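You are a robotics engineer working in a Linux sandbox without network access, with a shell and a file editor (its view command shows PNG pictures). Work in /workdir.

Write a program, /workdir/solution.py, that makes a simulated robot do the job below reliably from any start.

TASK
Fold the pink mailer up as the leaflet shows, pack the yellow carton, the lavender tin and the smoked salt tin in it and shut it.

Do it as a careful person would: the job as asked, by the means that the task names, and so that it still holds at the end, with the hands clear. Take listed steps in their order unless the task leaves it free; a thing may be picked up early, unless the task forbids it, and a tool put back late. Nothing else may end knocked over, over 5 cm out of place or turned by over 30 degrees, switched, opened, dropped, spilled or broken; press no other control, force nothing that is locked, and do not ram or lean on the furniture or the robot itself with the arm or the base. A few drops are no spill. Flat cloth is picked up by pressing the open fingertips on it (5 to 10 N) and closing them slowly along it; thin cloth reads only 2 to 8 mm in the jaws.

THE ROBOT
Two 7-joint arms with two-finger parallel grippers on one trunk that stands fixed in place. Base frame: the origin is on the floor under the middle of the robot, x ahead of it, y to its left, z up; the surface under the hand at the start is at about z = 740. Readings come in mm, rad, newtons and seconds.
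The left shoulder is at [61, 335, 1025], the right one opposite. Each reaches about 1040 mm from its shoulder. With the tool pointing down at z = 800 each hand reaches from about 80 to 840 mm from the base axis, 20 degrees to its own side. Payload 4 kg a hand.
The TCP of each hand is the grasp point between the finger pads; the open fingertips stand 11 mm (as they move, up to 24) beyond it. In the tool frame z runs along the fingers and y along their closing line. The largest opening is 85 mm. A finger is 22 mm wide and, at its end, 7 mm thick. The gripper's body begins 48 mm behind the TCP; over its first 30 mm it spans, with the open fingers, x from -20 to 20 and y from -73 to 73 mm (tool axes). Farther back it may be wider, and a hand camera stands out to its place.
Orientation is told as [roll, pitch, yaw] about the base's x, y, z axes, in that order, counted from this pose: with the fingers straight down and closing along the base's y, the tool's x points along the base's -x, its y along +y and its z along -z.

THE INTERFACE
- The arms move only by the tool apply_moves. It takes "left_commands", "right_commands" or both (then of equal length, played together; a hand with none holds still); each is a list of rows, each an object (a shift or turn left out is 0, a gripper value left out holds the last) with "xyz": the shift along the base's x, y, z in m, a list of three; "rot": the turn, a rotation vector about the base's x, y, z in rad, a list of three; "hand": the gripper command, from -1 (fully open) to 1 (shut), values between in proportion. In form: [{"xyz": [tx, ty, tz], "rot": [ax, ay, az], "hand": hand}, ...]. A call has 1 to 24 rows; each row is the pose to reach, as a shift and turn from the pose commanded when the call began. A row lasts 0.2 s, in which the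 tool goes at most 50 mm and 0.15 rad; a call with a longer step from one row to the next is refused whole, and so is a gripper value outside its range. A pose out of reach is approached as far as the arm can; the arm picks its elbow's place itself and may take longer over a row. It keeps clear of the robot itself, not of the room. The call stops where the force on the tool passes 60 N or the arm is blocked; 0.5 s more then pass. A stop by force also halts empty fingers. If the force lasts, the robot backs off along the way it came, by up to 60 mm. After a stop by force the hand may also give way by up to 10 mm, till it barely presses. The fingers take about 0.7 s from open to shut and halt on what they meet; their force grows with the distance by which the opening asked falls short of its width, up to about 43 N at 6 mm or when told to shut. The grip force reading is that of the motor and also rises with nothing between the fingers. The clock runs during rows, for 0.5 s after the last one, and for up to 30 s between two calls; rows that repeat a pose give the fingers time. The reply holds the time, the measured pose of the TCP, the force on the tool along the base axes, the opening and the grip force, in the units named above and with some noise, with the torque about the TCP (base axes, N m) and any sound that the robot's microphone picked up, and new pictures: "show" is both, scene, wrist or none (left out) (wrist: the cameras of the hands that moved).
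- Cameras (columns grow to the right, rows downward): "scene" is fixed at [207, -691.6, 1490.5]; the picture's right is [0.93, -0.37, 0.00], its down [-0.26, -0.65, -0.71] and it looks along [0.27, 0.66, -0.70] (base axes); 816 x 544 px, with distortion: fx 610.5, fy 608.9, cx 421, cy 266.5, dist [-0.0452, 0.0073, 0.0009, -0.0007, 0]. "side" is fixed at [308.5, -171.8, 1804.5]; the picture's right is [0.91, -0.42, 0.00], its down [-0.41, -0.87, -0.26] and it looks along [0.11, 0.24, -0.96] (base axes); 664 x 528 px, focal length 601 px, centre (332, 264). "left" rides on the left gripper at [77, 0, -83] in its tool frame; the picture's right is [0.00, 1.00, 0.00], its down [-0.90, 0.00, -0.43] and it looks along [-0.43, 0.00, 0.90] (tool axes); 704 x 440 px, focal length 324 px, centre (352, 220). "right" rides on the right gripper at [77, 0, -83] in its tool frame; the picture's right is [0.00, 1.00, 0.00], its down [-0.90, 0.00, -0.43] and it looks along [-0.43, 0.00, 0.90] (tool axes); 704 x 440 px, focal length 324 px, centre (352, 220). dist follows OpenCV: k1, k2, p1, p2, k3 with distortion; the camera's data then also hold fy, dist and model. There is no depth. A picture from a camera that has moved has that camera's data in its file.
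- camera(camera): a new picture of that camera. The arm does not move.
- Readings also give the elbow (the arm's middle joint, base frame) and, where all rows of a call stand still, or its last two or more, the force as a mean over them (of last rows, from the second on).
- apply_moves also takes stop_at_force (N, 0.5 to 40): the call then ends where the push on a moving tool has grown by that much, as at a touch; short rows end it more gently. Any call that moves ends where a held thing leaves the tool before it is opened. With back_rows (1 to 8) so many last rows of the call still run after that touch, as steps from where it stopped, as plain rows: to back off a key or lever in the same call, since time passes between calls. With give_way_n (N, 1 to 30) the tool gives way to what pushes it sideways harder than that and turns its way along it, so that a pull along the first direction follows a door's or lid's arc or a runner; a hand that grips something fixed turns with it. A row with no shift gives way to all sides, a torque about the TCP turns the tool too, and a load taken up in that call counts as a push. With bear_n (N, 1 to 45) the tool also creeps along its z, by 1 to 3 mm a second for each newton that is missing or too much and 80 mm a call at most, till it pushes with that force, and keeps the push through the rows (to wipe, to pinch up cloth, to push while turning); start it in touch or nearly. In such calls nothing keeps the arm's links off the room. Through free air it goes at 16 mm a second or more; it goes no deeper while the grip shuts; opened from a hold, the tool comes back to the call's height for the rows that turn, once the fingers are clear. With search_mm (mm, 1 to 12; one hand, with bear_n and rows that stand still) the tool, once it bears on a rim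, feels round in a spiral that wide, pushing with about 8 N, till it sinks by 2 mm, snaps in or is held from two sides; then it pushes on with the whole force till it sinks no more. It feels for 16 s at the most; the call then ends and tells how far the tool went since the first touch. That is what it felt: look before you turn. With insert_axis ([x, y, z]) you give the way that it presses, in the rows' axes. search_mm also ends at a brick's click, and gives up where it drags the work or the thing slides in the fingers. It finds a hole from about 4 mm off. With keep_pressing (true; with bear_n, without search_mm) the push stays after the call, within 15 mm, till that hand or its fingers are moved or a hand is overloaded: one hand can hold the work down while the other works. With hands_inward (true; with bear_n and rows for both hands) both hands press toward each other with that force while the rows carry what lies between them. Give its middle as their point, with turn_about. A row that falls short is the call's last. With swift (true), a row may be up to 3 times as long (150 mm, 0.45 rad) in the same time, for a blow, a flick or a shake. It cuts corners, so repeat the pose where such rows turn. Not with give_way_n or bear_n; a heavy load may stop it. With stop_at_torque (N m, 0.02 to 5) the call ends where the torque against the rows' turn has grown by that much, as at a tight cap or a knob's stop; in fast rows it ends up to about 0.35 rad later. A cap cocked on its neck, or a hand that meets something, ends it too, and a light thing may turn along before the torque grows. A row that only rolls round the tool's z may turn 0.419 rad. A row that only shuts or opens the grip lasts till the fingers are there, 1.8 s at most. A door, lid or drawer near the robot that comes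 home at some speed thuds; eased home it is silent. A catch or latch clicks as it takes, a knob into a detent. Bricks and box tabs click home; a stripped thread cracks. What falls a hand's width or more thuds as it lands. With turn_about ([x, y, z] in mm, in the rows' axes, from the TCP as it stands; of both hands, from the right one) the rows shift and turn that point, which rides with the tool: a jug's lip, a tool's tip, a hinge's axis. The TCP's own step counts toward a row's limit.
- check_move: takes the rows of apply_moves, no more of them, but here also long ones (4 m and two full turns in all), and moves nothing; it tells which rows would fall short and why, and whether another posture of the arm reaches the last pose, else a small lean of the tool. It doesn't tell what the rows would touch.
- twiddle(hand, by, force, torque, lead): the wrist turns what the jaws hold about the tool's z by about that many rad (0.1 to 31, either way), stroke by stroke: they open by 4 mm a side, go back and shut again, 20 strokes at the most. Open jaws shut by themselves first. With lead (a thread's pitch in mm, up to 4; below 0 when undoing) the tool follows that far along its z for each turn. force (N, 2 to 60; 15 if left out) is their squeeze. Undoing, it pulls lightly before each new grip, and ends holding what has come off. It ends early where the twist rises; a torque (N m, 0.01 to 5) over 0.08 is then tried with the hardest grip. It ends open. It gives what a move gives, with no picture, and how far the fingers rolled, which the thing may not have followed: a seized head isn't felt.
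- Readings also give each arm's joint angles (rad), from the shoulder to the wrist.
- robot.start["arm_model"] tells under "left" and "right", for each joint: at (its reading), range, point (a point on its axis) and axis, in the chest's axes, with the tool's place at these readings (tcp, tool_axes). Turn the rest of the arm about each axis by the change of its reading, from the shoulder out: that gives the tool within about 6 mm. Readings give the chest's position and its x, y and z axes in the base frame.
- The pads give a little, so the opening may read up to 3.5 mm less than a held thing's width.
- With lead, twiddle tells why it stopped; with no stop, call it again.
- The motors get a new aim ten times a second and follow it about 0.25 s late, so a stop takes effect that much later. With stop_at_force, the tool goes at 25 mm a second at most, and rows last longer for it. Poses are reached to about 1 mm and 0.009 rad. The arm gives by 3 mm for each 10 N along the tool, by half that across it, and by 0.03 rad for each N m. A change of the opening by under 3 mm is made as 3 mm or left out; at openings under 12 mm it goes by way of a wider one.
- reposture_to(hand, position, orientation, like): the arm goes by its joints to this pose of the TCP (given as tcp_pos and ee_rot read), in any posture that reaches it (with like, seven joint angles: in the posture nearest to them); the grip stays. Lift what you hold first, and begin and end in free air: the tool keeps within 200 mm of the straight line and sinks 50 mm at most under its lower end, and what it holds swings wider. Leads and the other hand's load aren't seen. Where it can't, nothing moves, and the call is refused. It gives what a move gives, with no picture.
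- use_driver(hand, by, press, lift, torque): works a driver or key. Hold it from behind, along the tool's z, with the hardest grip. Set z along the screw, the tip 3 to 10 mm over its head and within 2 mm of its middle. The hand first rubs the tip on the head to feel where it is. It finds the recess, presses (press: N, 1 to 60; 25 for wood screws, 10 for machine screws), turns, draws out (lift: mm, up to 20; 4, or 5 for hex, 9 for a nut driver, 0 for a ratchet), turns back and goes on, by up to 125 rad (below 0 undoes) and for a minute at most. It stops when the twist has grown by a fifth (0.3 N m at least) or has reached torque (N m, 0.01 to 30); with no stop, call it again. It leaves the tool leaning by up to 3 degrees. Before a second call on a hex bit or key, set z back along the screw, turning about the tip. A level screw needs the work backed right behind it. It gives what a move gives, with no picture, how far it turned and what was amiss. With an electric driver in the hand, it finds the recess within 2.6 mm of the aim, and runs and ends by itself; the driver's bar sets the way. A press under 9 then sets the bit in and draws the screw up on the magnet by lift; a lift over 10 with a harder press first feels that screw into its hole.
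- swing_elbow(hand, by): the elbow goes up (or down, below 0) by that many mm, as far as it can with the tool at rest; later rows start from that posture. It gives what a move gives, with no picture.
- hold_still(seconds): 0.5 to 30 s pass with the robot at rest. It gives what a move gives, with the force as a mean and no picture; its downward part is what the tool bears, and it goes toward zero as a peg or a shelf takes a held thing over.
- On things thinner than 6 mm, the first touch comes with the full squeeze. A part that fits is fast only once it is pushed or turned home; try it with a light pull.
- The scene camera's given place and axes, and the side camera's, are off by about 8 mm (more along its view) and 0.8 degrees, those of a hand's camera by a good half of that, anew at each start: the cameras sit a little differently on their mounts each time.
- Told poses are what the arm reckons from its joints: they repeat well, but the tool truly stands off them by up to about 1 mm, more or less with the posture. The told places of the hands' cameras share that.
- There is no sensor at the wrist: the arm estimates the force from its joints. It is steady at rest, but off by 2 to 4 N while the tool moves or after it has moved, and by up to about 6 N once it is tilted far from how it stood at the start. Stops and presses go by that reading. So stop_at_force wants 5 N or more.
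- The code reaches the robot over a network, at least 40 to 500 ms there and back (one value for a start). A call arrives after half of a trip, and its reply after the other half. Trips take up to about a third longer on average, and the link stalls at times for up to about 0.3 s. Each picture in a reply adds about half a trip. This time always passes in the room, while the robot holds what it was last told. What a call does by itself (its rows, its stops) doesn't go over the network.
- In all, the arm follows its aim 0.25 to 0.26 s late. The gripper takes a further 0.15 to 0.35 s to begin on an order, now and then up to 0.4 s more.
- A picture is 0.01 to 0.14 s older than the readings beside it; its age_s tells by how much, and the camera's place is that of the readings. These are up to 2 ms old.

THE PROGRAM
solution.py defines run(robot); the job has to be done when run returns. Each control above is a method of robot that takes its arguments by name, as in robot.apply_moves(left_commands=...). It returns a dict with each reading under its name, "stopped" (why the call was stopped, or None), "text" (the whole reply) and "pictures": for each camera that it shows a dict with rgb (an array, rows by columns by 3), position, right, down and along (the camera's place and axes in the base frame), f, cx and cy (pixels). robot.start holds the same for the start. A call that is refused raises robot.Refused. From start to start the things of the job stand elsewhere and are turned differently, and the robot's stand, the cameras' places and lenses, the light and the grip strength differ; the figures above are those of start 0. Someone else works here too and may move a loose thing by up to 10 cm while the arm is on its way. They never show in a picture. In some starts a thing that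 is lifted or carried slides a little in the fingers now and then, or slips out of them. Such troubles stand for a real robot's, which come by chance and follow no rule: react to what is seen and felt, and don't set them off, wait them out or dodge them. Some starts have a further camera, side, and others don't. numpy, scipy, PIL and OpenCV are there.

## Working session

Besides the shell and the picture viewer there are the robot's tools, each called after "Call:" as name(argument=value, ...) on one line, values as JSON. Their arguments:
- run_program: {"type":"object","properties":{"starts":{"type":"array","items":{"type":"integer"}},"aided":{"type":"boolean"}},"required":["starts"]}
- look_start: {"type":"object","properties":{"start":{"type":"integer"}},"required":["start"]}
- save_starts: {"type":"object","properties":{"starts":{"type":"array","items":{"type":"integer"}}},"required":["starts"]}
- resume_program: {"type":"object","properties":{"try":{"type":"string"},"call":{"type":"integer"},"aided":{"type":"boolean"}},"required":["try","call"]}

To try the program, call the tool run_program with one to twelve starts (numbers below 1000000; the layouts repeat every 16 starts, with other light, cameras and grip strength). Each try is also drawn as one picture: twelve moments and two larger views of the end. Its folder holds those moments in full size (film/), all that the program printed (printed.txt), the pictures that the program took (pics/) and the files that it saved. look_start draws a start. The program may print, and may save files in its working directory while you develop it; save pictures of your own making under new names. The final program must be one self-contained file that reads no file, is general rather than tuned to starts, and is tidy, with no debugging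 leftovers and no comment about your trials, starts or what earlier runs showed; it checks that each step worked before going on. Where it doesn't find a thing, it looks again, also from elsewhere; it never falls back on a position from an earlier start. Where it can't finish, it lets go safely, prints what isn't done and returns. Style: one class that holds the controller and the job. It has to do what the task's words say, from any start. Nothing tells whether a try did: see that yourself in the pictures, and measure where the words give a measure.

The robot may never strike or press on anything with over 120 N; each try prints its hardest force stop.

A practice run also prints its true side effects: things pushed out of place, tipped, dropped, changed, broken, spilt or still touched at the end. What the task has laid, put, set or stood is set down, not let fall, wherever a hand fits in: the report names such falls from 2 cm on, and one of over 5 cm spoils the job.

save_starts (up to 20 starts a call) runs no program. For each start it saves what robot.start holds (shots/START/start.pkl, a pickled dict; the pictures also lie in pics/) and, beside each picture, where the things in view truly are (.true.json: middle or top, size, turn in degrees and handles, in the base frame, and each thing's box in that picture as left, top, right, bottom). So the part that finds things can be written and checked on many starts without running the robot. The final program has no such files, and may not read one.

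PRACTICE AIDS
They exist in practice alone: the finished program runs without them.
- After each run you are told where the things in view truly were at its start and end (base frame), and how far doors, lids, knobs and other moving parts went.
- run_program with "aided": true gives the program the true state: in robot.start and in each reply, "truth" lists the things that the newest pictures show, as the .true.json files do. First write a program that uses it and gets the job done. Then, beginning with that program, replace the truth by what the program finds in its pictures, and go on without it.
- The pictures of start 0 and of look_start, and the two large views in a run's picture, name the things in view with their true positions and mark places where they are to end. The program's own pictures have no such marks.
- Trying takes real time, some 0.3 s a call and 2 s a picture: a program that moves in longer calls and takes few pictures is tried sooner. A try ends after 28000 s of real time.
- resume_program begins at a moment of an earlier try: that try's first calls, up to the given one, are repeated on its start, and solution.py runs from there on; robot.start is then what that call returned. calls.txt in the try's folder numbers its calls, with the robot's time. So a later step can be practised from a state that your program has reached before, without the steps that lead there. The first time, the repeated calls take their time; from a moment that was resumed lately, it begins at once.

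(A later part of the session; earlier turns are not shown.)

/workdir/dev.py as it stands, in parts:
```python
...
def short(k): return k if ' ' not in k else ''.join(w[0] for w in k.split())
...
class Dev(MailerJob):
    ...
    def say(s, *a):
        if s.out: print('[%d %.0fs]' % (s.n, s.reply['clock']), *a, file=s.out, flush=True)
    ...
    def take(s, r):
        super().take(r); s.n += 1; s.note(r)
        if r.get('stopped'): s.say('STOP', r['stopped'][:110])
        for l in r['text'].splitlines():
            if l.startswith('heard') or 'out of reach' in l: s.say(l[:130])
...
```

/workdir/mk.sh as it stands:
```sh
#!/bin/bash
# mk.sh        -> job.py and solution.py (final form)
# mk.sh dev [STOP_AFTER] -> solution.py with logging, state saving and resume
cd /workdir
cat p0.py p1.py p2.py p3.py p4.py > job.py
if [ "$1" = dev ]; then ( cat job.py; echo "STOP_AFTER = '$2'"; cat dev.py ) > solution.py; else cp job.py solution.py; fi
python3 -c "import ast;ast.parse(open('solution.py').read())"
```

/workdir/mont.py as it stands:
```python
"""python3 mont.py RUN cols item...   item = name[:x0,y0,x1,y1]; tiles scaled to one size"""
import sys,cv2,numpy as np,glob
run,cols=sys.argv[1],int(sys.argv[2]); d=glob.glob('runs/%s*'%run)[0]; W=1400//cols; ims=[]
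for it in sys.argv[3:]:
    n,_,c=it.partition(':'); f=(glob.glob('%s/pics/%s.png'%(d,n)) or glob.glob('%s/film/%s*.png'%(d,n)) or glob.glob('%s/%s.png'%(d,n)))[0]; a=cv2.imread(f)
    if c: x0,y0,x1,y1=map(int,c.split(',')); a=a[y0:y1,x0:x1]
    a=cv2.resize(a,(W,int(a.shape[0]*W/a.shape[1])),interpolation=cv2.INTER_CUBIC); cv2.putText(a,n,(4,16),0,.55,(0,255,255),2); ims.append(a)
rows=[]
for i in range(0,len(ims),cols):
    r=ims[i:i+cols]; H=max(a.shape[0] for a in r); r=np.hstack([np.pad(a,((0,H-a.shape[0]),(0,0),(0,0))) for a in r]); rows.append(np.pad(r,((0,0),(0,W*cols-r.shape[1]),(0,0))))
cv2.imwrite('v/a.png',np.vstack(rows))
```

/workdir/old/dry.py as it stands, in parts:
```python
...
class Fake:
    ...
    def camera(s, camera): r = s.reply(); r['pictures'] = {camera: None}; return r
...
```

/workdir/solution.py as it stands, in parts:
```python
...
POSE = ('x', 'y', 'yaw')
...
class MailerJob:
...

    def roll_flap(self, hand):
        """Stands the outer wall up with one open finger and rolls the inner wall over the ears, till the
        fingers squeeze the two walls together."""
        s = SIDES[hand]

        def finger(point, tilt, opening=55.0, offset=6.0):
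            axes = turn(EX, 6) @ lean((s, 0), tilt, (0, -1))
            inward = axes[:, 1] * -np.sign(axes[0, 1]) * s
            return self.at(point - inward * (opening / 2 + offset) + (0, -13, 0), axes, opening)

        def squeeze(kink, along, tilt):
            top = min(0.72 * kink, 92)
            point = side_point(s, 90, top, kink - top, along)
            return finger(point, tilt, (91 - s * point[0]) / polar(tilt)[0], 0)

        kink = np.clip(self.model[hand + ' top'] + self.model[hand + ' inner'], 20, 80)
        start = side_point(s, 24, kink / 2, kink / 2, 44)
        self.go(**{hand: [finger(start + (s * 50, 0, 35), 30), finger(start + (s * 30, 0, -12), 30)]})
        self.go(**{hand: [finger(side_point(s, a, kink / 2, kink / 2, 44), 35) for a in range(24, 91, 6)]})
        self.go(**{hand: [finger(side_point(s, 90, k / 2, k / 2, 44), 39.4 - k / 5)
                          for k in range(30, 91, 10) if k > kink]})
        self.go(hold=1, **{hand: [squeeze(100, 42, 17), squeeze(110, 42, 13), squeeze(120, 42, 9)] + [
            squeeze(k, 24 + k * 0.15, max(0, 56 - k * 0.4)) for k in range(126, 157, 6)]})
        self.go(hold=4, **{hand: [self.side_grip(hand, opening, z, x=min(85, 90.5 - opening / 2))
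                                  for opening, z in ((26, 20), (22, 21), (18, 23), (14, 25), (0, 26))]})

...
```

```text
truly, parts that move: pink mailer left front ear turns from 90 (shut) to 0 (open) degrees: -0 at the start, -57.9 to 158.4 on the way, 89.5 at the end; pink mailer left outer wall turns from 90 (shut) to 0 (open) degrees: -0 at the start, -0 to 90.4 on the way, 89.6 at the end; pink mailer left wall top turns from 90 (shut) to 0 (open) degrees: 0 at the start, -0.6 to 99.2 on the way, 92.7 at the end; pink mailer left inner wall turns from 90 (shut) to 0 (open) degrees: 0 at the start, 0 to 109.8 on the way, 86.6 at the end; pink mailer front wall turns from 90 (shut) to 0 (open) degrees: 0 at the start, 0 to 156.6 on the way, 89.3 at the end; pink mailer left back ear turns from 90 (shut) to 0 (open) degrees: 0 at the start, -78.8 to 157.7 on the way, 89.5 at the end; pink mailer back wall turns from 90 (shut) to 0 (open) degrees: -0 at the start, -0.1 to 163.8 on the way, 91.1 at the end; pink mailer right front ear turns from 90 (shut) to 0 (open) degrees: -0 at the start, -57.9 to 158.2 on the way, 89.5 at the end
The mailer is folded, packed and shut.

start 700015: the program ran to its end; ended at 576 s after 308 calls; force stops 0; side effects: none; picture: runs/080_start700015/film.png
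truly, at the start (base frame, mm): pink mailer middle [440.0, 183.0, 741.0], turned -78.0 degrees; yellow carton middle [488.0, -304.0, 755.0], turned 7.0 degrees; pink mailer inside top [444.0, 184.0, 743.0], turned -78.0 degrees; lavender tin middle [468.0, -146.0, 756.0], turned 7.0 degrees; smoked salt tin middle [478.0, -225.0, 756.0], turned 7.0 degrees; pink mailer back wall middle [523.0, 201.0, 741.0], turned to -0.0 degrees (shut 90.0, open 0.0); pink mailer right back ear middle [544.0, 94.0, 741.0], turned to 0.0 degrees (shut 90.0, open 0.0); pink mailer lid middle [604.0, 218.0, 741.0], turned to -0.0 degrees (shut 90.0, open 0.0); pink mailer right outer wall middle [465.0, 67.0, 741.0], turned to -0.0 degrees (shut 90.0, open 0.0); pink mailer right lid wing middle [625.0, 121.0, 741.0], turned to 0.0 degrees (shut 90.0, open 0.0); pink mailer right wall top middle [472.0, 34.0, 741.0], turned to 0.0 degrees (shut 90.0, open 0.0); pink mailer left back ear middle [499.0, 307.0, 741.0], turned to 0.0 degrees (shut 90.0, open 0.0); pink mailer right inner wall middle [479.0, 1.0, 741.0], turned to 0.0 degrees (shut 90.0, open 0.0); pink mailer front wall middle [358.0, 166.0, 741.0], turned to 0.0 degrees (shut 90.0, open 0.0); pink mailer right front ear middle [381.0, 60.0, 741.0], turned to -0.0 degrees (shut 90.0, open 0.0); pink mailer left lid wing middle [583.0, 315.0, 741.0], turned to 0.0 degrees (shut 90.0, open 0.0)
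truly, at the end (base frame, mm): pink mailer middle [423.0, 230.0, 741.0], turned -90.0 degrees; yellow carton middle [399.0, 231.0, 754.0], turned 89.0 degrees; pink mailer inside top [427.0, 230.0, 743.0], turned -90.0 degrees; lavender tin middle [446.0, 276.0, 755.0], turned 26.0 degrees; smoked salt tin middle [445.0, 211.0, 755.0], turned 6.0 degrees; pink mailer left wall top middle [423.0, 315.0, 802.0], turned to 92.8 degrees (shut 90.0, open 0.0); pink mailer right wall top middle [423.0, 145.0, 803.0], turned to 89.4 degrees (shut 90.0, open 0.0); pink mailer left outer wall middle [423.0, 318.0, 772.0], turned to 89.6 degrees (shut 90.0, open 0.0); pink mailer right outer wall middle [423.0, 141.0, 772.0], turned to 89.5 degrees (shut 90.0, open 0.0); pink mailer left lid wing middle [424.0, 307.0, 778.0], turned to 89.0 degrees (shut 90.0, open 0.0); pink mailer right lid wing middle [424.0, 153.0, 778.0], turned to 89.0 degrees (shut 90.0, open 0.0); pink mailer left front ear middle [393.0, 315.0, 771.0], turned to 89.5 degrees (shut 90.0, open 0.0); pink mailer right front ear middle [392.0, 145.0, 771.0], turned to 89.5 degrees (shut 90.0, open 0.0); pink mailer right inner wall middle [423.0, 149.0, 773.0], turned to 89.9 degrees (shut 90.0, open 0.0); pink mailer left inner wall middle [423.0, 311.0, 772.0], turned to 86.5 degrees (shut 90.0, open 0.0); pink mailer left back ear middle [453.0, 315.0, 770.0], turned to 89.5 degrees (shut 90.0, open 0.0)
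truly, parts that move: pink mailer back wall turns from 90 (shut) to 0 (open) degrees: -0 at the start, -0.1 to 163.7 on the way, 91.2 at the end; pink mailer right back ear turns from 90 (shut) to 0 (open) degrees: 0 at the start, -78.8 to 168.2 on the way, 89.5 at the end; pink mailer lid turns from 90 (shut) to 0 (open) degrees: -0 at the start, -2.2 to 91.3 on the way, 91.3 at the end; pink mailer right outer wall turns from 90 (shut) to 0 (open) degrees: -0 at the start, -0 to 90.4 on the way, 89.5 at the end; pink mailer right lid wing turns from 90 (shut) to 0 (open) degrees: 0 at the start, -0.4 to 162.6 on the way, 89 at the end; pink mailer right wall top turns from 90 (shut) to 0 (open) degrees: 0 at the start, -0.6 to 99.1 on the way, 89.4 at the end; pink mailer left back ear turns from 90 (shut) to 0 (open) degrees: 0 at the start, -78.8 to 158.1 on the way, 89.5 at the end; pink mailer right inner wall turns from 90 (shut) to 0 (open) degrees: 0 at the start, 0 to 103 on the way, 89.9 at the end
The mailer is folded, packed and shut.
```

```bash
cd /workdir
for d in 079_start175 078_start159 080_start700015 080_start700009; do echo "== $d"; awk '{printf "%s", substr($4,1,1); if(NR%10==0) printf " "}' runs/$d/calls.txt; echo; done
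python3 - <<'E'
import glob,cv2,numpy as np,os
ims=[]
for d in sorted(glob.glob('runs/079_*')+glob.glob('runs/080_*')):
    L=sorted(glob.glob(d+'/pics/*_left.png'))
    a=cv2.imread(L[-5])[0:200,200:480]
    cv2.putText(a,d.split('start')[1],(2,194),0,.5,(0,255,255),2); ims.append(cv2.resize(a,(232,166)))
cv2.imwrite('v/a.png',np.vstack([np.hstack(ims[i:i+6]) for i in range(0,24,6)]))
E
```

```text
== 079_start175
rraccaccac caacaaaaaa accaaacaaa aaaaaaaaac caacaaaaaa aahaaaacca acaahaaaac caacaaaaaa aaaaaracca acaaaaaaaa aaccaaacaa aacaaaaaaa aaaaaaaaaa ccaacaaaac aaaaaaaaaa aaaaaaccac acaaaaacaa aaaacccaca caaaaacaaa aaacccaaaa acccacacaa aaacaaaaaa cccaacaaaa accaaaaaaa ccaaacaaaa accaaacaaa aaaaaaacc
== 078_start159
rraccaccac caacaaaaaa accaaacaaa aaaaaaaaac caacaaaaaa aahaaaacca acaahaaaac caacaaaaaa aaaaaracca acaaaaaaaa aaccaaacaa aacaaaaaaa aaaaaaaaaa ccaacaaaac aaaaaaaaaa aaaaaccaac aaaaaaaaaa aaaaaaccac acaaaaacaa aaaacccaca cacaaaaaca aaaaacccaa aaacccacac aaaaacaaaa aacccaacaa aaaccaaaaa aaccaaacaa aaaccaaaca aaaaaaaaac c
== 080_start700015
rraccaccac caacaaaaaa accaaacaaa aaaaaaaaac caacaaaaaa aahaaaacca acaahaaaac caacaaaaaa aaaaccaaca aaaaaaaaac caaacaaaac aaaaaaaaaa aaaaaaacca acaaaacaaa aaaaaaaaaa aaaaccaaca aaaaaaaaaa aaaaccaaca aaaaaaaaaa aaaaaccaca caaaaacaaa aaacccacac aaaaacaaaa aacccaaaaa cccacacaaa aacaaaaaac ccaacaaaaa ccaaaaaaac caaacaaaaa ccaaacaaaa aaaaaacc
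== 080_start700009
rraccaccac caacaaaaaa accaaacaaa aaaaaaaaac caacaaaaaa aahaaaacca acaahaaaac caacaaaaaa aaaaccaaca aaaaaaaaac caaacaaaac aaaaaaaaaa aaaaaaaacc aacaaaacaa aaaaaaaaaa aaaaccacac aaaaacaaaa aacccacaca aaaacaaaaa acccaaaaac ccacacaccc cacacaaaaa caaaaaaccc aacaaaaacc aaaaaaacca aacaaaaacc aaacaaaaaa aaaacc
```

View /workdir/v/a.png

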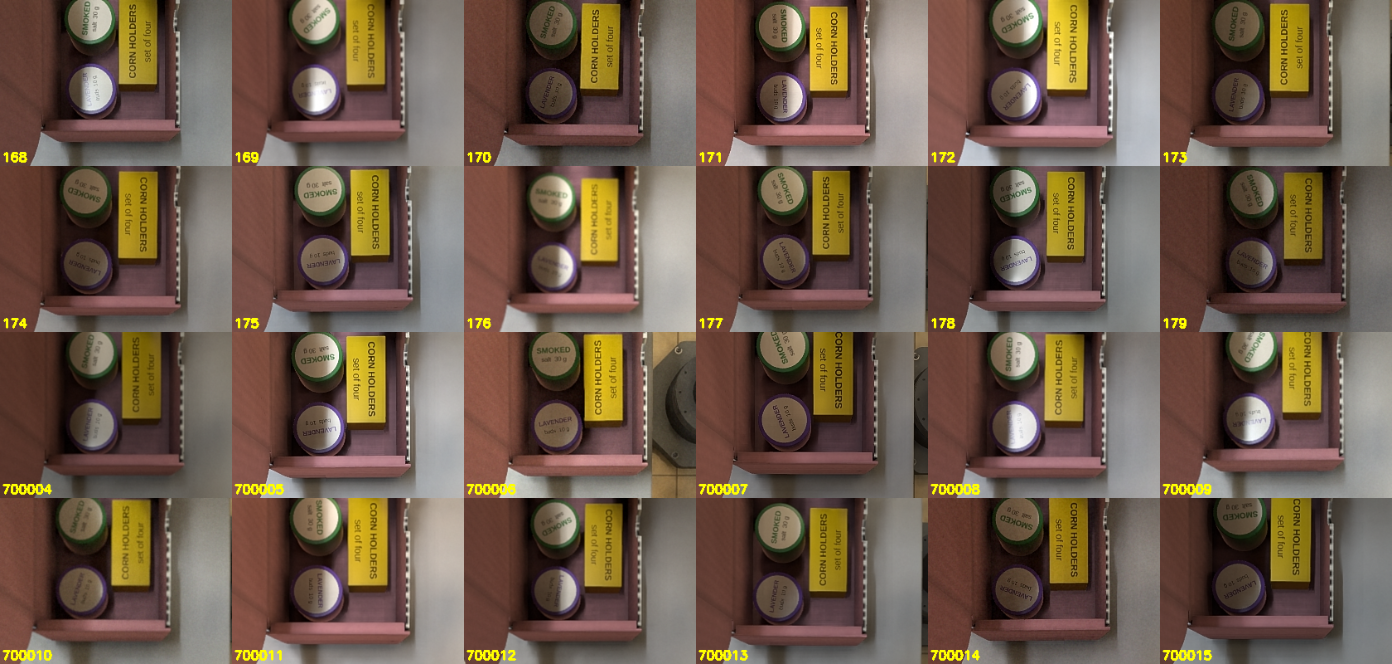

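```bash
cd /workdir && ls runs/080_start700015/pics | grep png | awk -F_ '$1>150 && $1<240' | tr '\n' ' '; echo; ls runs/078_start159/pics | grep png | awk -F_ '$1>150 && $1<220' | tr '\n' ' '; echo
python3 - <<'E'
import glob,re
for d in sorted(glob.glob('runs/05[5-9]_*')+glob.glob('runs/06*')+glob.glob('runs/07*')+glob.glob('runs/08*')):
    try: k=''.join(l.split()[3][0] for l in open(d+'/calls.txt'))
    except Exception: continue
    n=len(re.findall(r'ca{14,}c',k))
    s=int(d.split('start')[1])
    if n>2 or (s%16==15 and len(k)>200): print(d, s%16, len(k), [len(m)-2 for m in re.findall(r'ca{14,}c',k)])
E
```

```text
158_left.png 159_right.png 162_left.png 168_left.png 188_left.png 189_right.png 193_left.png 210_left.png 211_right.png 215_left.png 233_left.png 234_right.png 237_right.png 239_right.png 
161_left.png 162_right.png 165_left.png 171_left.png 189_left.png 190_right.png 193_left.png 212_left.png 213_right.png 215_right.png 217_right.png 
runs/055_start111 15 269 [17, 16]
runs/060_start113 1 290 [17, 17, 16]
runs/060_start121 9 291 [16, 17, 16]
runs/060_start127 15 270 [17, 16]
runs/061_start121 9 292 [17, 17, 16]
runs/078_start159 15 291 [17, 15, 16]
runs/079_start175 15 269 [17, 16]
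runs/080_start700015 15 308 [17, 17, 15, 16]
```

```bash
cd /workdir && C=200,0,520,260; python3 mont.py 080_start700015 4 168_left:$C 188_left:$C 210_left:$C 233_left:$C && cp v/a.png v/b.png && python3 mont.py 078_start159 4 171_left:$C 189_left:$C 193_left:$C 212_left:$C && python3 -c "
import cv2,numpy as np
cv2.imwrite('v/a.png',np.vstack([cv2.imread('v/b.png'),cv2.imread('v/a.png')]))"; cat dev.py
```

```text
import glob, pickle, time
np.set_printoptions(precision=1, suppress=True, linewidth=200)
NAMES = {'front': 'front wall', 'back': 'back wall', 'lid': 'lid', 'tuck': 'tuck flap', **{'%s %s' % (s, a): '%s %s' % (s, b) for s in SIDES for a, b in (('front ear', 'front ear'), ('back ear', 'back ear'), ('outer', 'outer wall'), ('top', 'wall top'), ('inner', 'inner wall'), ('wing', 'lid wing'))}}
def short(k): return k if ' ' not in k else ''.join(w[0] for w in k.split())
class Stop(Exception): pass
class Dev(MailerJob):
    def __init__(s, robot):
        s.T = {}; s.n = 0; s.skip = None; s.looks = []; s.out = open('log.txt', 'a') if not getattr(robot, 'dry', 0) is True else None
        super().__init__(robot); s.note(robot.start)
        if robot.start['clock'] > 1:
            for f in sorted(glob.glob('/workdir/runs/*/state_*.pkl'))[::-1]:
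                if abs(float(f.split('_')[-1][:-4]) - robot.start['clock']) > 2.5: continue
                d = pickle.load(open(f, 'rb'))
                if all(np.linalg.norm(np.array(d['reply'][h + '_tcp_pos']) - robot.start[h + '_tcp_pos']) < 1.5 for h in SIDES):
                    d.pop('reply'); s.__dict__.update(d); s.saved = set(s.loose), dict(s.model); print('resumed', f, s.skip); break
            else: raise Stop('no state')
    def say(s, *a):
        if s.out: print('[%d %.0fs]' % (s.n, s.reply['clock']), *a, file=s.out, flush=True)
    def note(s, r):
        tr = r.get('truth') or []
        if isinstance(tr, dict): tr = tr.get('things', tr)
        for t in tr: s.T[t['name']] = t
    def take(s, r):
        super().take(r); s.n += 1; s.note(r)
        if r.get('stopped'): s.say('STOP', r['stopped'][:110])
        for l in r['text'].splitlines():
            if l.startswith('heard') or 'out of reach' in l: s.say(l[:130])
    def tip(s, h):
        p, R = s.tool_pose(h); p = p + R[:, 2] * tip_length(min(s.gap(h), 85)); return np.array([*s.to_mailer(p), p[2] - TABLE])
    def go(s, step=45.0, hold=0, feel=None, **ways):
        try: super().go(step, hold, feel, **ways)
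        finally: s.say('  go', *['%s %s F%s o%.1f' % (h[0].upper(), s.tip(h), turn(EZ, -s.model['yaw']) @ s.reply[h + '_contact_force'], s.gap(h)) for h in SIDES])
    def true(s):
        if 'pink mailer' not in s.T: return {}
        m = s.T['pink mailer']; out = dict(x=m['centre'][0], y=m['centre'][1], yaw=m['yaw'])
        out.update({k: s.T['pink mailer ' + n]['now'] for k, n in NAMES.items() if 'pink mailer ' + n in s.T}); return out
    def state(s, m):
        t = s.true(); f = lambda k: '%s=%.0f' % (short(k), m[k]) + ('(%.0f)' % t[k] if k in t and abs(t[k] - m[k]) > (1.5 if k in POSE else 3) else '')
        return ' '.join(f(k) for k in POSE + FOLDS if k in POSE or abs(m[k]) > 0.5 or abs(t.get(k, 0)) > 3)
    def fit_mailer(s, views, model, folds):
        t0 = time.process_time(); m, sup = super().fit_mailer(views, model, folds)
        s.say('LOOK', ''.join(v['name'][0] for v in views), 'sup %.2f cpu %.1f' % (sup, time.process_time() - t0), s.state(m)); s.sup = sup
        s.looks.append(dict(n=s.n, cams=[v['name'] for v in views], model=dict(model), folds=folds, loose=set(s.loose), fit=dict(m), sup=sup, true=s.true(), reply={k: v for k, v in s.reply.items() if k not in ('pictures', 'text', 'truth')}))
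        pickle.dump(s.looks, open('looks.pkl', 'wb')); return m, sup
    def spot_item(s, name, hand='right'):
        ok = super().spot_item(name, hand); t = s.T.get(name)
        s.say('SPOT', name, ok, s.items[name], t and (t['centre'], t['yaw'], t['tilt']))
        s.looks.append(dict(n=s.n, cams=[hand], model=dict(s.model), item=name, place=s.items[name], tray=s.tray, true=t, reply={k: v for k, v in s.reply.items() if k not in ('pictures', 'text', 'truth')}))
        pickle.dump(s.looks, open('looks.pkl', 'wb')); return ok
    def survey(s):
        if s.skip: return
        super().survey(); s.say('survey', s.state(s.model), s.items, s.span)
    def attempt(s, what, action, done, folds=None):
        if s.skip and s.skip != what: return
        if s.skip: s.loose, s.model = s.saved
        s.skip = what; s.say('=====', what); n0 = s.n; count = [0]
        if s.out: pickle.dump({k: ({a: b for a, b in v.items() if a != 'pictures'} if k == 'reply' else v) for k, v in s.__dict__.items() if k not in ('robot', 'out', 'looks')}, open('state_%.1f.pkl' % s.reply['clock'], 'wb'))
        s.skip = None; before = s.model.copy()
        def counted(): count[0] += 1; action()
        try: super().attempt(what, counted, done, folds)
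        finally:
            t = s.true(); keys = [k for k in FOLDS if abs(s.model[k] - before[k]) > 8 or abs(t.get(k, s.model[k]) - s.model[k]) > 8]
            line = ['%d-%d %.0fs %s x%d sup %.2f' % (n0, s.n, s.reply['clock'], what.split(' the ')[-1], count[0], getattr(s, 'sup', 0)), *['%s=%.0f' % (short(k), s.model[k]) + ('(%.0f)' % t[k] if k in t else '') for k in keys]]
            s.say('DONE', *line)
            if count[0] > 1 or getattr(s, 'sup', 0) < 0.75: print(*line)
        if STOP_AFTER and STOP_AFTER in what: raise Stop()
def run(robot):
    try: Dev(robot).run()
    except Stop as e: print('stop', e)
```

View /workdir/v/a.png

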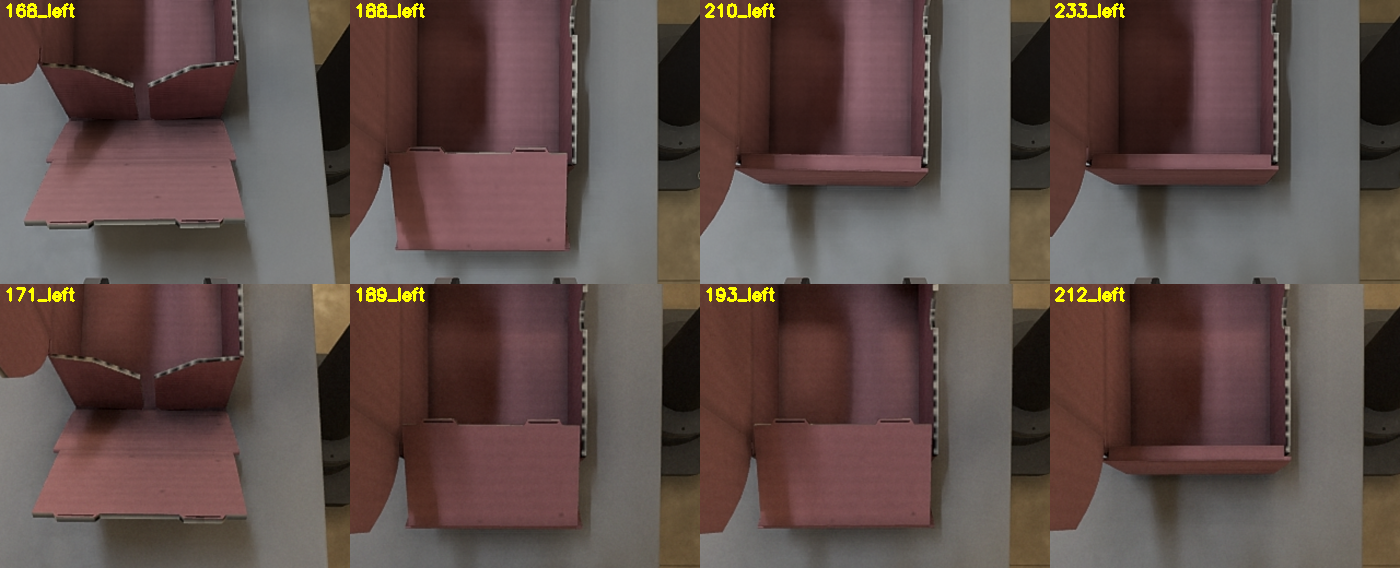

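```bash
cd /workdir && python3 - <<'E'
s=open('dev.py').read()
if 'def roll_flap' not in s:
    s=s.replace("    def true(s):","""        if getattr(s, 'watch', None):
            h = s.watch; s.T = {k: v for k, v in s.T.items() if k == 'pink mailer'}
            s.take(s.robot.camera(camera='scene')); t = s.true()
            s.say('    WALL clicks', s.clicks, *['%s=%.0f' % (short(k), t[k]) for k in t if k.startswith(h) and 'wing' not in k or k in ('front', 'back')], 'pose err', np.array([t[k] - s.model[k] for k in POSE]))
    def roll_flap(s, hand):
        s.watch = hand; super().roll_flap(hand)
    def lock_side(s, hand):
        super().lock_side(hand); s.watch = None
    def true(s):""")
    open('dev.py','w').write(s)
E
./mk.sh dev 'left wall' && tail -3 solution.py
```

```text
def run(robot):
    try: Dev(robot).run()
    except Stop as e: print('stop', e)
```

Call:
run_program(starts=[700015,159,121], aided=true)

```text
start 700015: the program ran to its end; ended at 449 s after 276 calls; force stops 0; side effects: none; picture: runs/081_start700015/film.png
truly, at the start (base frame, mm): pink mailer middle [440.0, 183.0, 741.0], turned -78.0 degrees; yellow carton middle [488.0, -304.0, 755.0], turned 7.0 degrees; pink mailer inside top [444.0, 184.0, 743.0], turned -78.0 degrees; lavender tin middle [468.0, -146.0, 756.0], turned 7.0 degrees; smoked salt tin middle [478.0, -225.0, 756.0], turned 7.0 degrees; pink mailer back wall middle [523.0, 201.0, 741.0], turned to -0.0 degrees (shut 90.0, open 0.0); pink mailer right back ear middle [544.0, 94.0, 741.0], turned to 0.0 degrees (shut 90.0, open 0.0); pink mailer lid middle [604.0, 218.0, 741.0], turned to -0.0 degrees (shut 90.0, open 0.0); pink mailer right outer wall middle [465.0, 67.0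, 741.0], turned to -0.0 degrees (shut 90.0, open 0.0); pink mailer right lid wing middle [625.0, 121.0, 741.0], turned to 0.0 degrees (shut 90.0, open 0.0); pink mailer right wall top middle [472.0, 34.0, 741.0], turned to 0.0 degrees (shut 90.0, open 0.0); pink mailer left back ear middle [499.0, 307.0, 741.0], turned to 0.0 degrees (shut 90.0, open 0.0); pink mailer right inner wall middle [479.0, 1.0, 741.0], turned to 0.0 degrees (shut 90.0, open 0.0); pink mailer front wall middle [358.0, 166.0, 741.0], turned to 0.0 degrees (shut 90.0, open 0.0); pink mailer right front ear middle [381.0, 60.0, 741.0], turned to -0.0 degrees (shut 90.0, open 0.0); pink mailer left lid wing middle [583.0, 315.0, 741.0], turned to 0.0 degrees (shut 90.0, open 0.0)
truly, at the end (base frame, mm): pink mailer middle [429.0, 230.0, 741.0], turned -91.0 degrees; yellow carton middle [488.0, -304.0, 755.0], turned 7.0 degrees; pink mailer inside top [433.0, 230.0, 743.0], turned -91.0 degrees; lavender tin middle [468.0, -146.0, 756.0], turned 7.0 degrees; smoked salt tin middle [478.0, -225.0, 756.0], turned 7.0 degrees; pink mailer right lid wing middle [483.0, 130.0, 855.0], turned to 0.1 degrees (shut 90.0, open 0.0); pink mailer left lid wing middle [485.0, 329.0, 855.0], turned to 0.6 degrees (shut 90.0, open 0.0); pink mailer left wall top middle [430.0, 316.0, 802.0], turned to 93.0 degrees (shut 90.0, open 0.0); pink mailer right wall top middle [428.0, 145.0, 803.0], turned to 89.8 degrees (shut 90.0, open 0.0); pink mailer left outer wall middle [430.0, 319.0, 772.0], turned to 89.6 degrees (shut 90.0, open 0.0); pink mailer right outer wall middle [428.0, 142.0, 772.0], turned to 89.5 degrees (shut 90.0, open 0.0); pink mailer left front ear middle [399.0, 316.0, 771.0],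 turned to 89.5 degrees (shut 90.0, open 0.0); pink mailer left inner wall middle [430.0, 312.0, 772.0], turned to 86.4 degrees (shut 90.0, open 0.0); pink mailer right front ear middle [397.0, 146.0, 771.0], turned to 89.5 degrees (shut 90.0, open 0.0); pink mailer right inner wall middle [428.0, 149.0, 773.0], turned to 89.5 degrees (shut 90.0, open 0.0); pink mailer left back ear middle [460.0, 315.0, 771.0], turned to 89.5 degrees (shut 90.0, open 0.0)
truly, parts that move: pink mailer back wall turns from 90 (shut) to 0 (open) degrees: -0 at the start, -0.1 to 163.7 on the way, 89.2 at the end; pink mailer right back ear turns from 90 (shut) to 0 (open) degrees: 0 at the start, -78.8 to 165.8 on the way, 89.5 at the end; pink mailer lid turns from 90 (shut) to 0 (open) degrees: -0 at the start, -0.9 to 8.8 on the way, 0.5 at the end; pink mailer right outer wall turns from 90 (shut) to 0 (open) degrees: -0 at the start, -0 to 90.5 on the way, 89.5 at the end; pink mailer right lid wing turns from 90 (shut) to 0 (open) degrees: 0 at the start, 0 to 0.2 on the way, 0.1 at the end; pink mailer right wall top turns from 90 (shut) to 0 (open) degrees: 0 at the start, -0.6 to 99 on the way, 89.8 at the end; pink mailer left back ear turns from 90 (shut) to 0 (open) degrees: 0 at the start, -78.8 to 157.6 on the way, 89.5 at the end; pink mailer right inner wall turns from 90 (shut) to 0 (open) degrees: 0 at the start, 0 to 109.6 on the way, 89.5 at the end
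107-188 346s right wall x2 sup 0.88 ro=91(90) rt=90(93) ri=90(86)
188-272 448s left wall x2 sup 0.93 lo=89(90) lt=90(93) li=90(86)
stop

start 159: the program ran to its end; ended at 345 s after 186 calls; force stops 0; side effects: none; picture: runs/081_start159/film.png
truly, at the start (base frame, mm): pink mailer middle [440.0, 183.0, 741.0], turned -78.0 degrees; yellow carton middle [488.0, -304.0, 755.0], turned 7.0 degrees; pink mailer inside top [444.0, 184.0, 743.0], turned -78.0 degrees; lavender tin middle [468.0, -146.0, 756.0], turned 7.0 degrees; smoked salt tin middle [478.0, -225.0, 756.0], turned 7.0 degrees; pink mailer back wall middle [523.0, 201.0, 741.0], turned to -0.0 degrees (shut 90.0, open 0.0); pink mailer lid middle [604.0, 218.0, 741.0], turned to -0.0 degrees (shut 90.0, open 0.0); pink mailer right back ear middle [544.0, 94.0, 741.0], turned to 0.0 degrees (shut 90.0, open 0.0); pink mailer left back ear middle [499.0, 307.0, 741.0], turned to 0.0 degrees (shut 90.0, open 0.0); pink mailer right outer wall middle [465.0, 67.0, 741.0], turned to -0.0 degrees (shut 90.0, open 0.0); pink mailer right lid wing middle [625.0, 121.0, 741.0], turned to 0.0 degrees (shut 90.0, open 0.0); pink mailer left outer wall middle [415.0, 300.0, 741.0], turned to -0.0 degrees (shut 90.0, open 0.0); pink mailer left lid wing middle [583.0, 315.0, 741.0], turned to 0.0 degrees (shut 90.0, open 0.0); orange prep tray middle [478.0, -227.0, 745.0], turned 7.0 degrees; pink mailer front wall middle [358.0, 166.0, 741.0], turned to 0.0 degrees (shut 90.0, open 0.0); pink mailer right wall top middle [472.0, 34.0, 741.0], turned to 0.0 degrees (shut 90.0, open 0.0)
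truly, at the end (base frame, mm): pink mailer middle [424.0, 231.0, 741.0], turned -90.0 degrees; yellow carton middle [488.0, -304.0, 755.0], turned 7.0 degrees; pink mailer inside top [428.0, 231.0, 743.0], turned -90.0 degrees; lavender tin middle [468.0, -146.0, 756.0], turned 7.0 degrees; smoked salt tin middle [478.0, -225.0, 756.0], turned 7.0 degrees; pink mailer left lid wing middle [478.0, 330.0, 855.0], turned to 0.6 degrees (shut 90.0, open 0.0); pink mailer right lid wing middle [479.0, 131.0, 855.0], turned to 0.1 degrees (shut 90.0, open 0.0); pink mailer left wall top middle [424.0, 316.0, 802.0], turned to 93.1 degrees (shut 90.0, open 0.0); pink mailer right wall top middle [424.0, 145.0, 802.0], turned to 91.6 degrees (shut 90.0, open 0.0); pink mailer left outer wall middle [424.0, 319.0, 772.0], turned to 89.6 degrees (shut 90.0, open 0.0); pink mailer right outer wall middle [424.0, 142.0, 772.0], turned to 89.5 degrees (shut 90.0, open 0.0); pink mailer left front ear middle [394.0, 316.0, 771.0], turned to 89.5 degrees (shut 90.0, open 0.0); pink mailer left inner wall middle [424.0, 312.0, 772.0], turned to 86.3 degrees (shut 90.0, open 0.0); pink mailer right front ear middle [394.0, 145.0, 771.0], turned to 89.5 degrees (shut 90.0, open 0.0); pink mailer right inner wall middle [424.0, 149.0, 772.0], turned to 87.8 degrees (shut 90.0, open 0.0); pink mailer left back ear middle [454.0, 316.0, 771.0], turned to 89.5 degrees (shut 90.0, open 0.0)
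truly, parts that move: pink mailer back wall turns from 90 (shut) to 0 (open) degrees: -0 at the start, -0.1 to 163.7 on the way, 89.4 at the end; pink mailer lid turns from 90 (shut) to 0 (open) degrees: -0 at the start, -1.1 to 8.7 on the way, 0.7 at the end; pink mailer right back ear turns from 90 (shut) to 0 (open) degrees: 0 at the start, -78.8 to 161.2 on the way, 89.5 at the end; pink mailer left back ear turns from 90 (shut) to 0 (open) degrees: 0 at the start, -78.8 to 157.3 on the way, 89.5 at the end; pink mailer right outer wall turns from 90 (shut) to 0 (open) degrees: -0 at the start, -0 to 90.5 on the way, 89.5 at the end; pink mailer right lid wing turns from 90 (shut) to 0 (open) degrees: 0 at the start, 0 to 0.2 on the way, 0.1 at the end; pink mailer left outer wall turns from 90 (shut) to 0 (open) degrees: -0 at the start, -0 to 90.4 on the way, 89.6 at the end; pink mailer left lid wing turns from 90 (shut) to 0 (open) degrees: 0 at the start, 0 to 0.8 on the way, 0.6 at the end
stop

start 121: the program ran to its end; ended at 321 s after 184 calls; force stops 0; side effects: none; picture: runs/081_start121/film.png
truly, at the start (base frame, mm): pink mailer middle [312.0, 215.0, 741.0], turned -99.0 degrees; yellow carton middle [390.0, -310.0, 755.0], turned 2.0 degrees; pink mailer inside top [316.0, 214.0, 743.0], turned -99.0 degrees; lavender tin middle [384.0, -150.0, 756.0], turned 2.0 degrees; smoked salt tin middle [387.0, -230.0, 756.0], turned 2.0 degrees; pink mailer lid middle [477.0, 190.0, 741.0], turned to -0.0 degrees (shut 90.0, open 0.0); pink mailer tuck flap middle [556.0, 178.0, 741.0], turned to -0.0 degrees (shut 90.0, open 0.0); pink mailer left lid wing middle [493.0, 288.0, 741.0], turned to 0.0 degrees (shut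 90.0, open 0.0); orange prep tray middle [387.0, -232.0, 745.0], turned 2.0 degrees; pink mailer back wall middle [396.0, 202.0, 741.0], turned to -0.0 degrees (shut 90.0, open 0.0); pink mailer right lid wing middle [463.0, 91.0, 741.0], turned to 0.0 degrees (shut 90.0, open 0.0); mailer leaflet middle [749.0, 141.0, 873.0], turned -94.0 degrees; pink mailer left back ear middle [410.0, 310.0, 741.0], turned to 0.0 degrees (shut 90.0, open 0.0); pink mailer right back ear middle [377.0, 95.0, 741.0], turned to 0.0 degrees (shut 90.0, open 0.0); napkin middle [576.0, -434.0, 757.0], its own corners [[554.0, -435.0, 740.0], [509.0, -507.0, 741.0], [603.0, -436.0, 741.0], [611.0, -310.0, 743.0]], 23% lying open; pink mailer left outer wall middle [330.0, 333.0, 741.0], turned to -0.0 degrees (shut 90.0, open 0.0)
truly, at the end (base frame, mm): pink mailer middle [423.0, 231.0, 741.0], turned -90.0 degrees; yellow carton middle [390.0, -310.0, 755.0], turned 2.0 degrees; pink mailer inside top [427.0, 231.0, 743.0], turned -90.0 degrees; lavender tin middle [384.0, -150.0, 756.0], turned 2.0 degrees; smoked salt tin middle [387.0, -230.0, 756.0], turned 2.0 degrees; pink mailer left lid wing middle [477.0, 331.0, 855.0], turned to 0.7 degrees (shut 90.0, open 0.0); pink mailer right lid wing middle [479.0, 132.0, 855.0], turned to 0.2 degrees (shut 90.0, open 0.0); pink mailer right wall top middle [424.0, 146.0, 802.0], turned to 91.2 degrees (shut 90.0, open 0.0); pink mailer left wall top middle [423.0, 316.0, 802.0], turned to 93.0 degrees (shut 90.0, open 0.0); pink mailer right outer wall middle [424.0, 142.0, 772.0], turned to 89.5 degrees (shut 90.0, open 0.0); pink mailer left outer wall middle [423.0, 319.0, 772.0], turned to 89.6 degrees (shut 90.0, open 0.0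); pink mailer right front ear middle [394.0, 145.0, 771.0], turned to 89.5 degrees (shut 90.0, open 0.0); pink mailer right inner wall middle [424.0, 149.0, 772.0], turned to 88.1 degrees (shut 90.0, open 0.0); pink mailer left inner wall middle [423.0, 312.0, 772.0], turned to 86.3 degrees (shut 90.0, open 0.0); pink mailer left front ear middle [393.0, 316.0, 771.0], turned to 89.5 degrees (shut 90.0, open 0.0); pink mailer right back ear middle [455.0, 146.0, 771.0], turned to 89.5 degrees (shut 90.0, open 0.0)
truly, parts that move: pink mailer lid turns from 90 (shut) to 0 (open) degrees: -0 at the start, -1.1 to 8.5 on the way, 0.7 at the end; pink mailer tuck flap turns from 90 (shut) to 0 (open) degrees: -0 at the start, -0 to 2.6 on the way, 1 at the end; pink mailer left lid wing turns from 90 (shut) to 0 (open) degrees: 0 at the start, 0 to 1 on the way, 0.7 at the end; pink mailer back wall turns from 90 (shut) to 0 (open) degrees: -0 at the start, -0.1 to 164 on the way, 89.3 at the end; pink mailer right lid wing turns from 90 (shut) to 0 (open) degrees: 0 at the start, 0 to 0.2 on the way, 0.2 at the end; pink mailer left back ear turns from 90 (shut) to 0 (open) degrees: 0 at the start, -78.8 to 158.8 on the way, 90 at the end; pink mailer right back ear turns from 90 (shut) to 0 (open) degrees: 0 at the start, -78.8 to 172 on the way, 89.5 at the end; pink mailer left outer wall turns from 90 (shut) to 0 (open) degrees: -0 at the start, -0 to 90.4 on the way, 89.6 at the end
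stop
```

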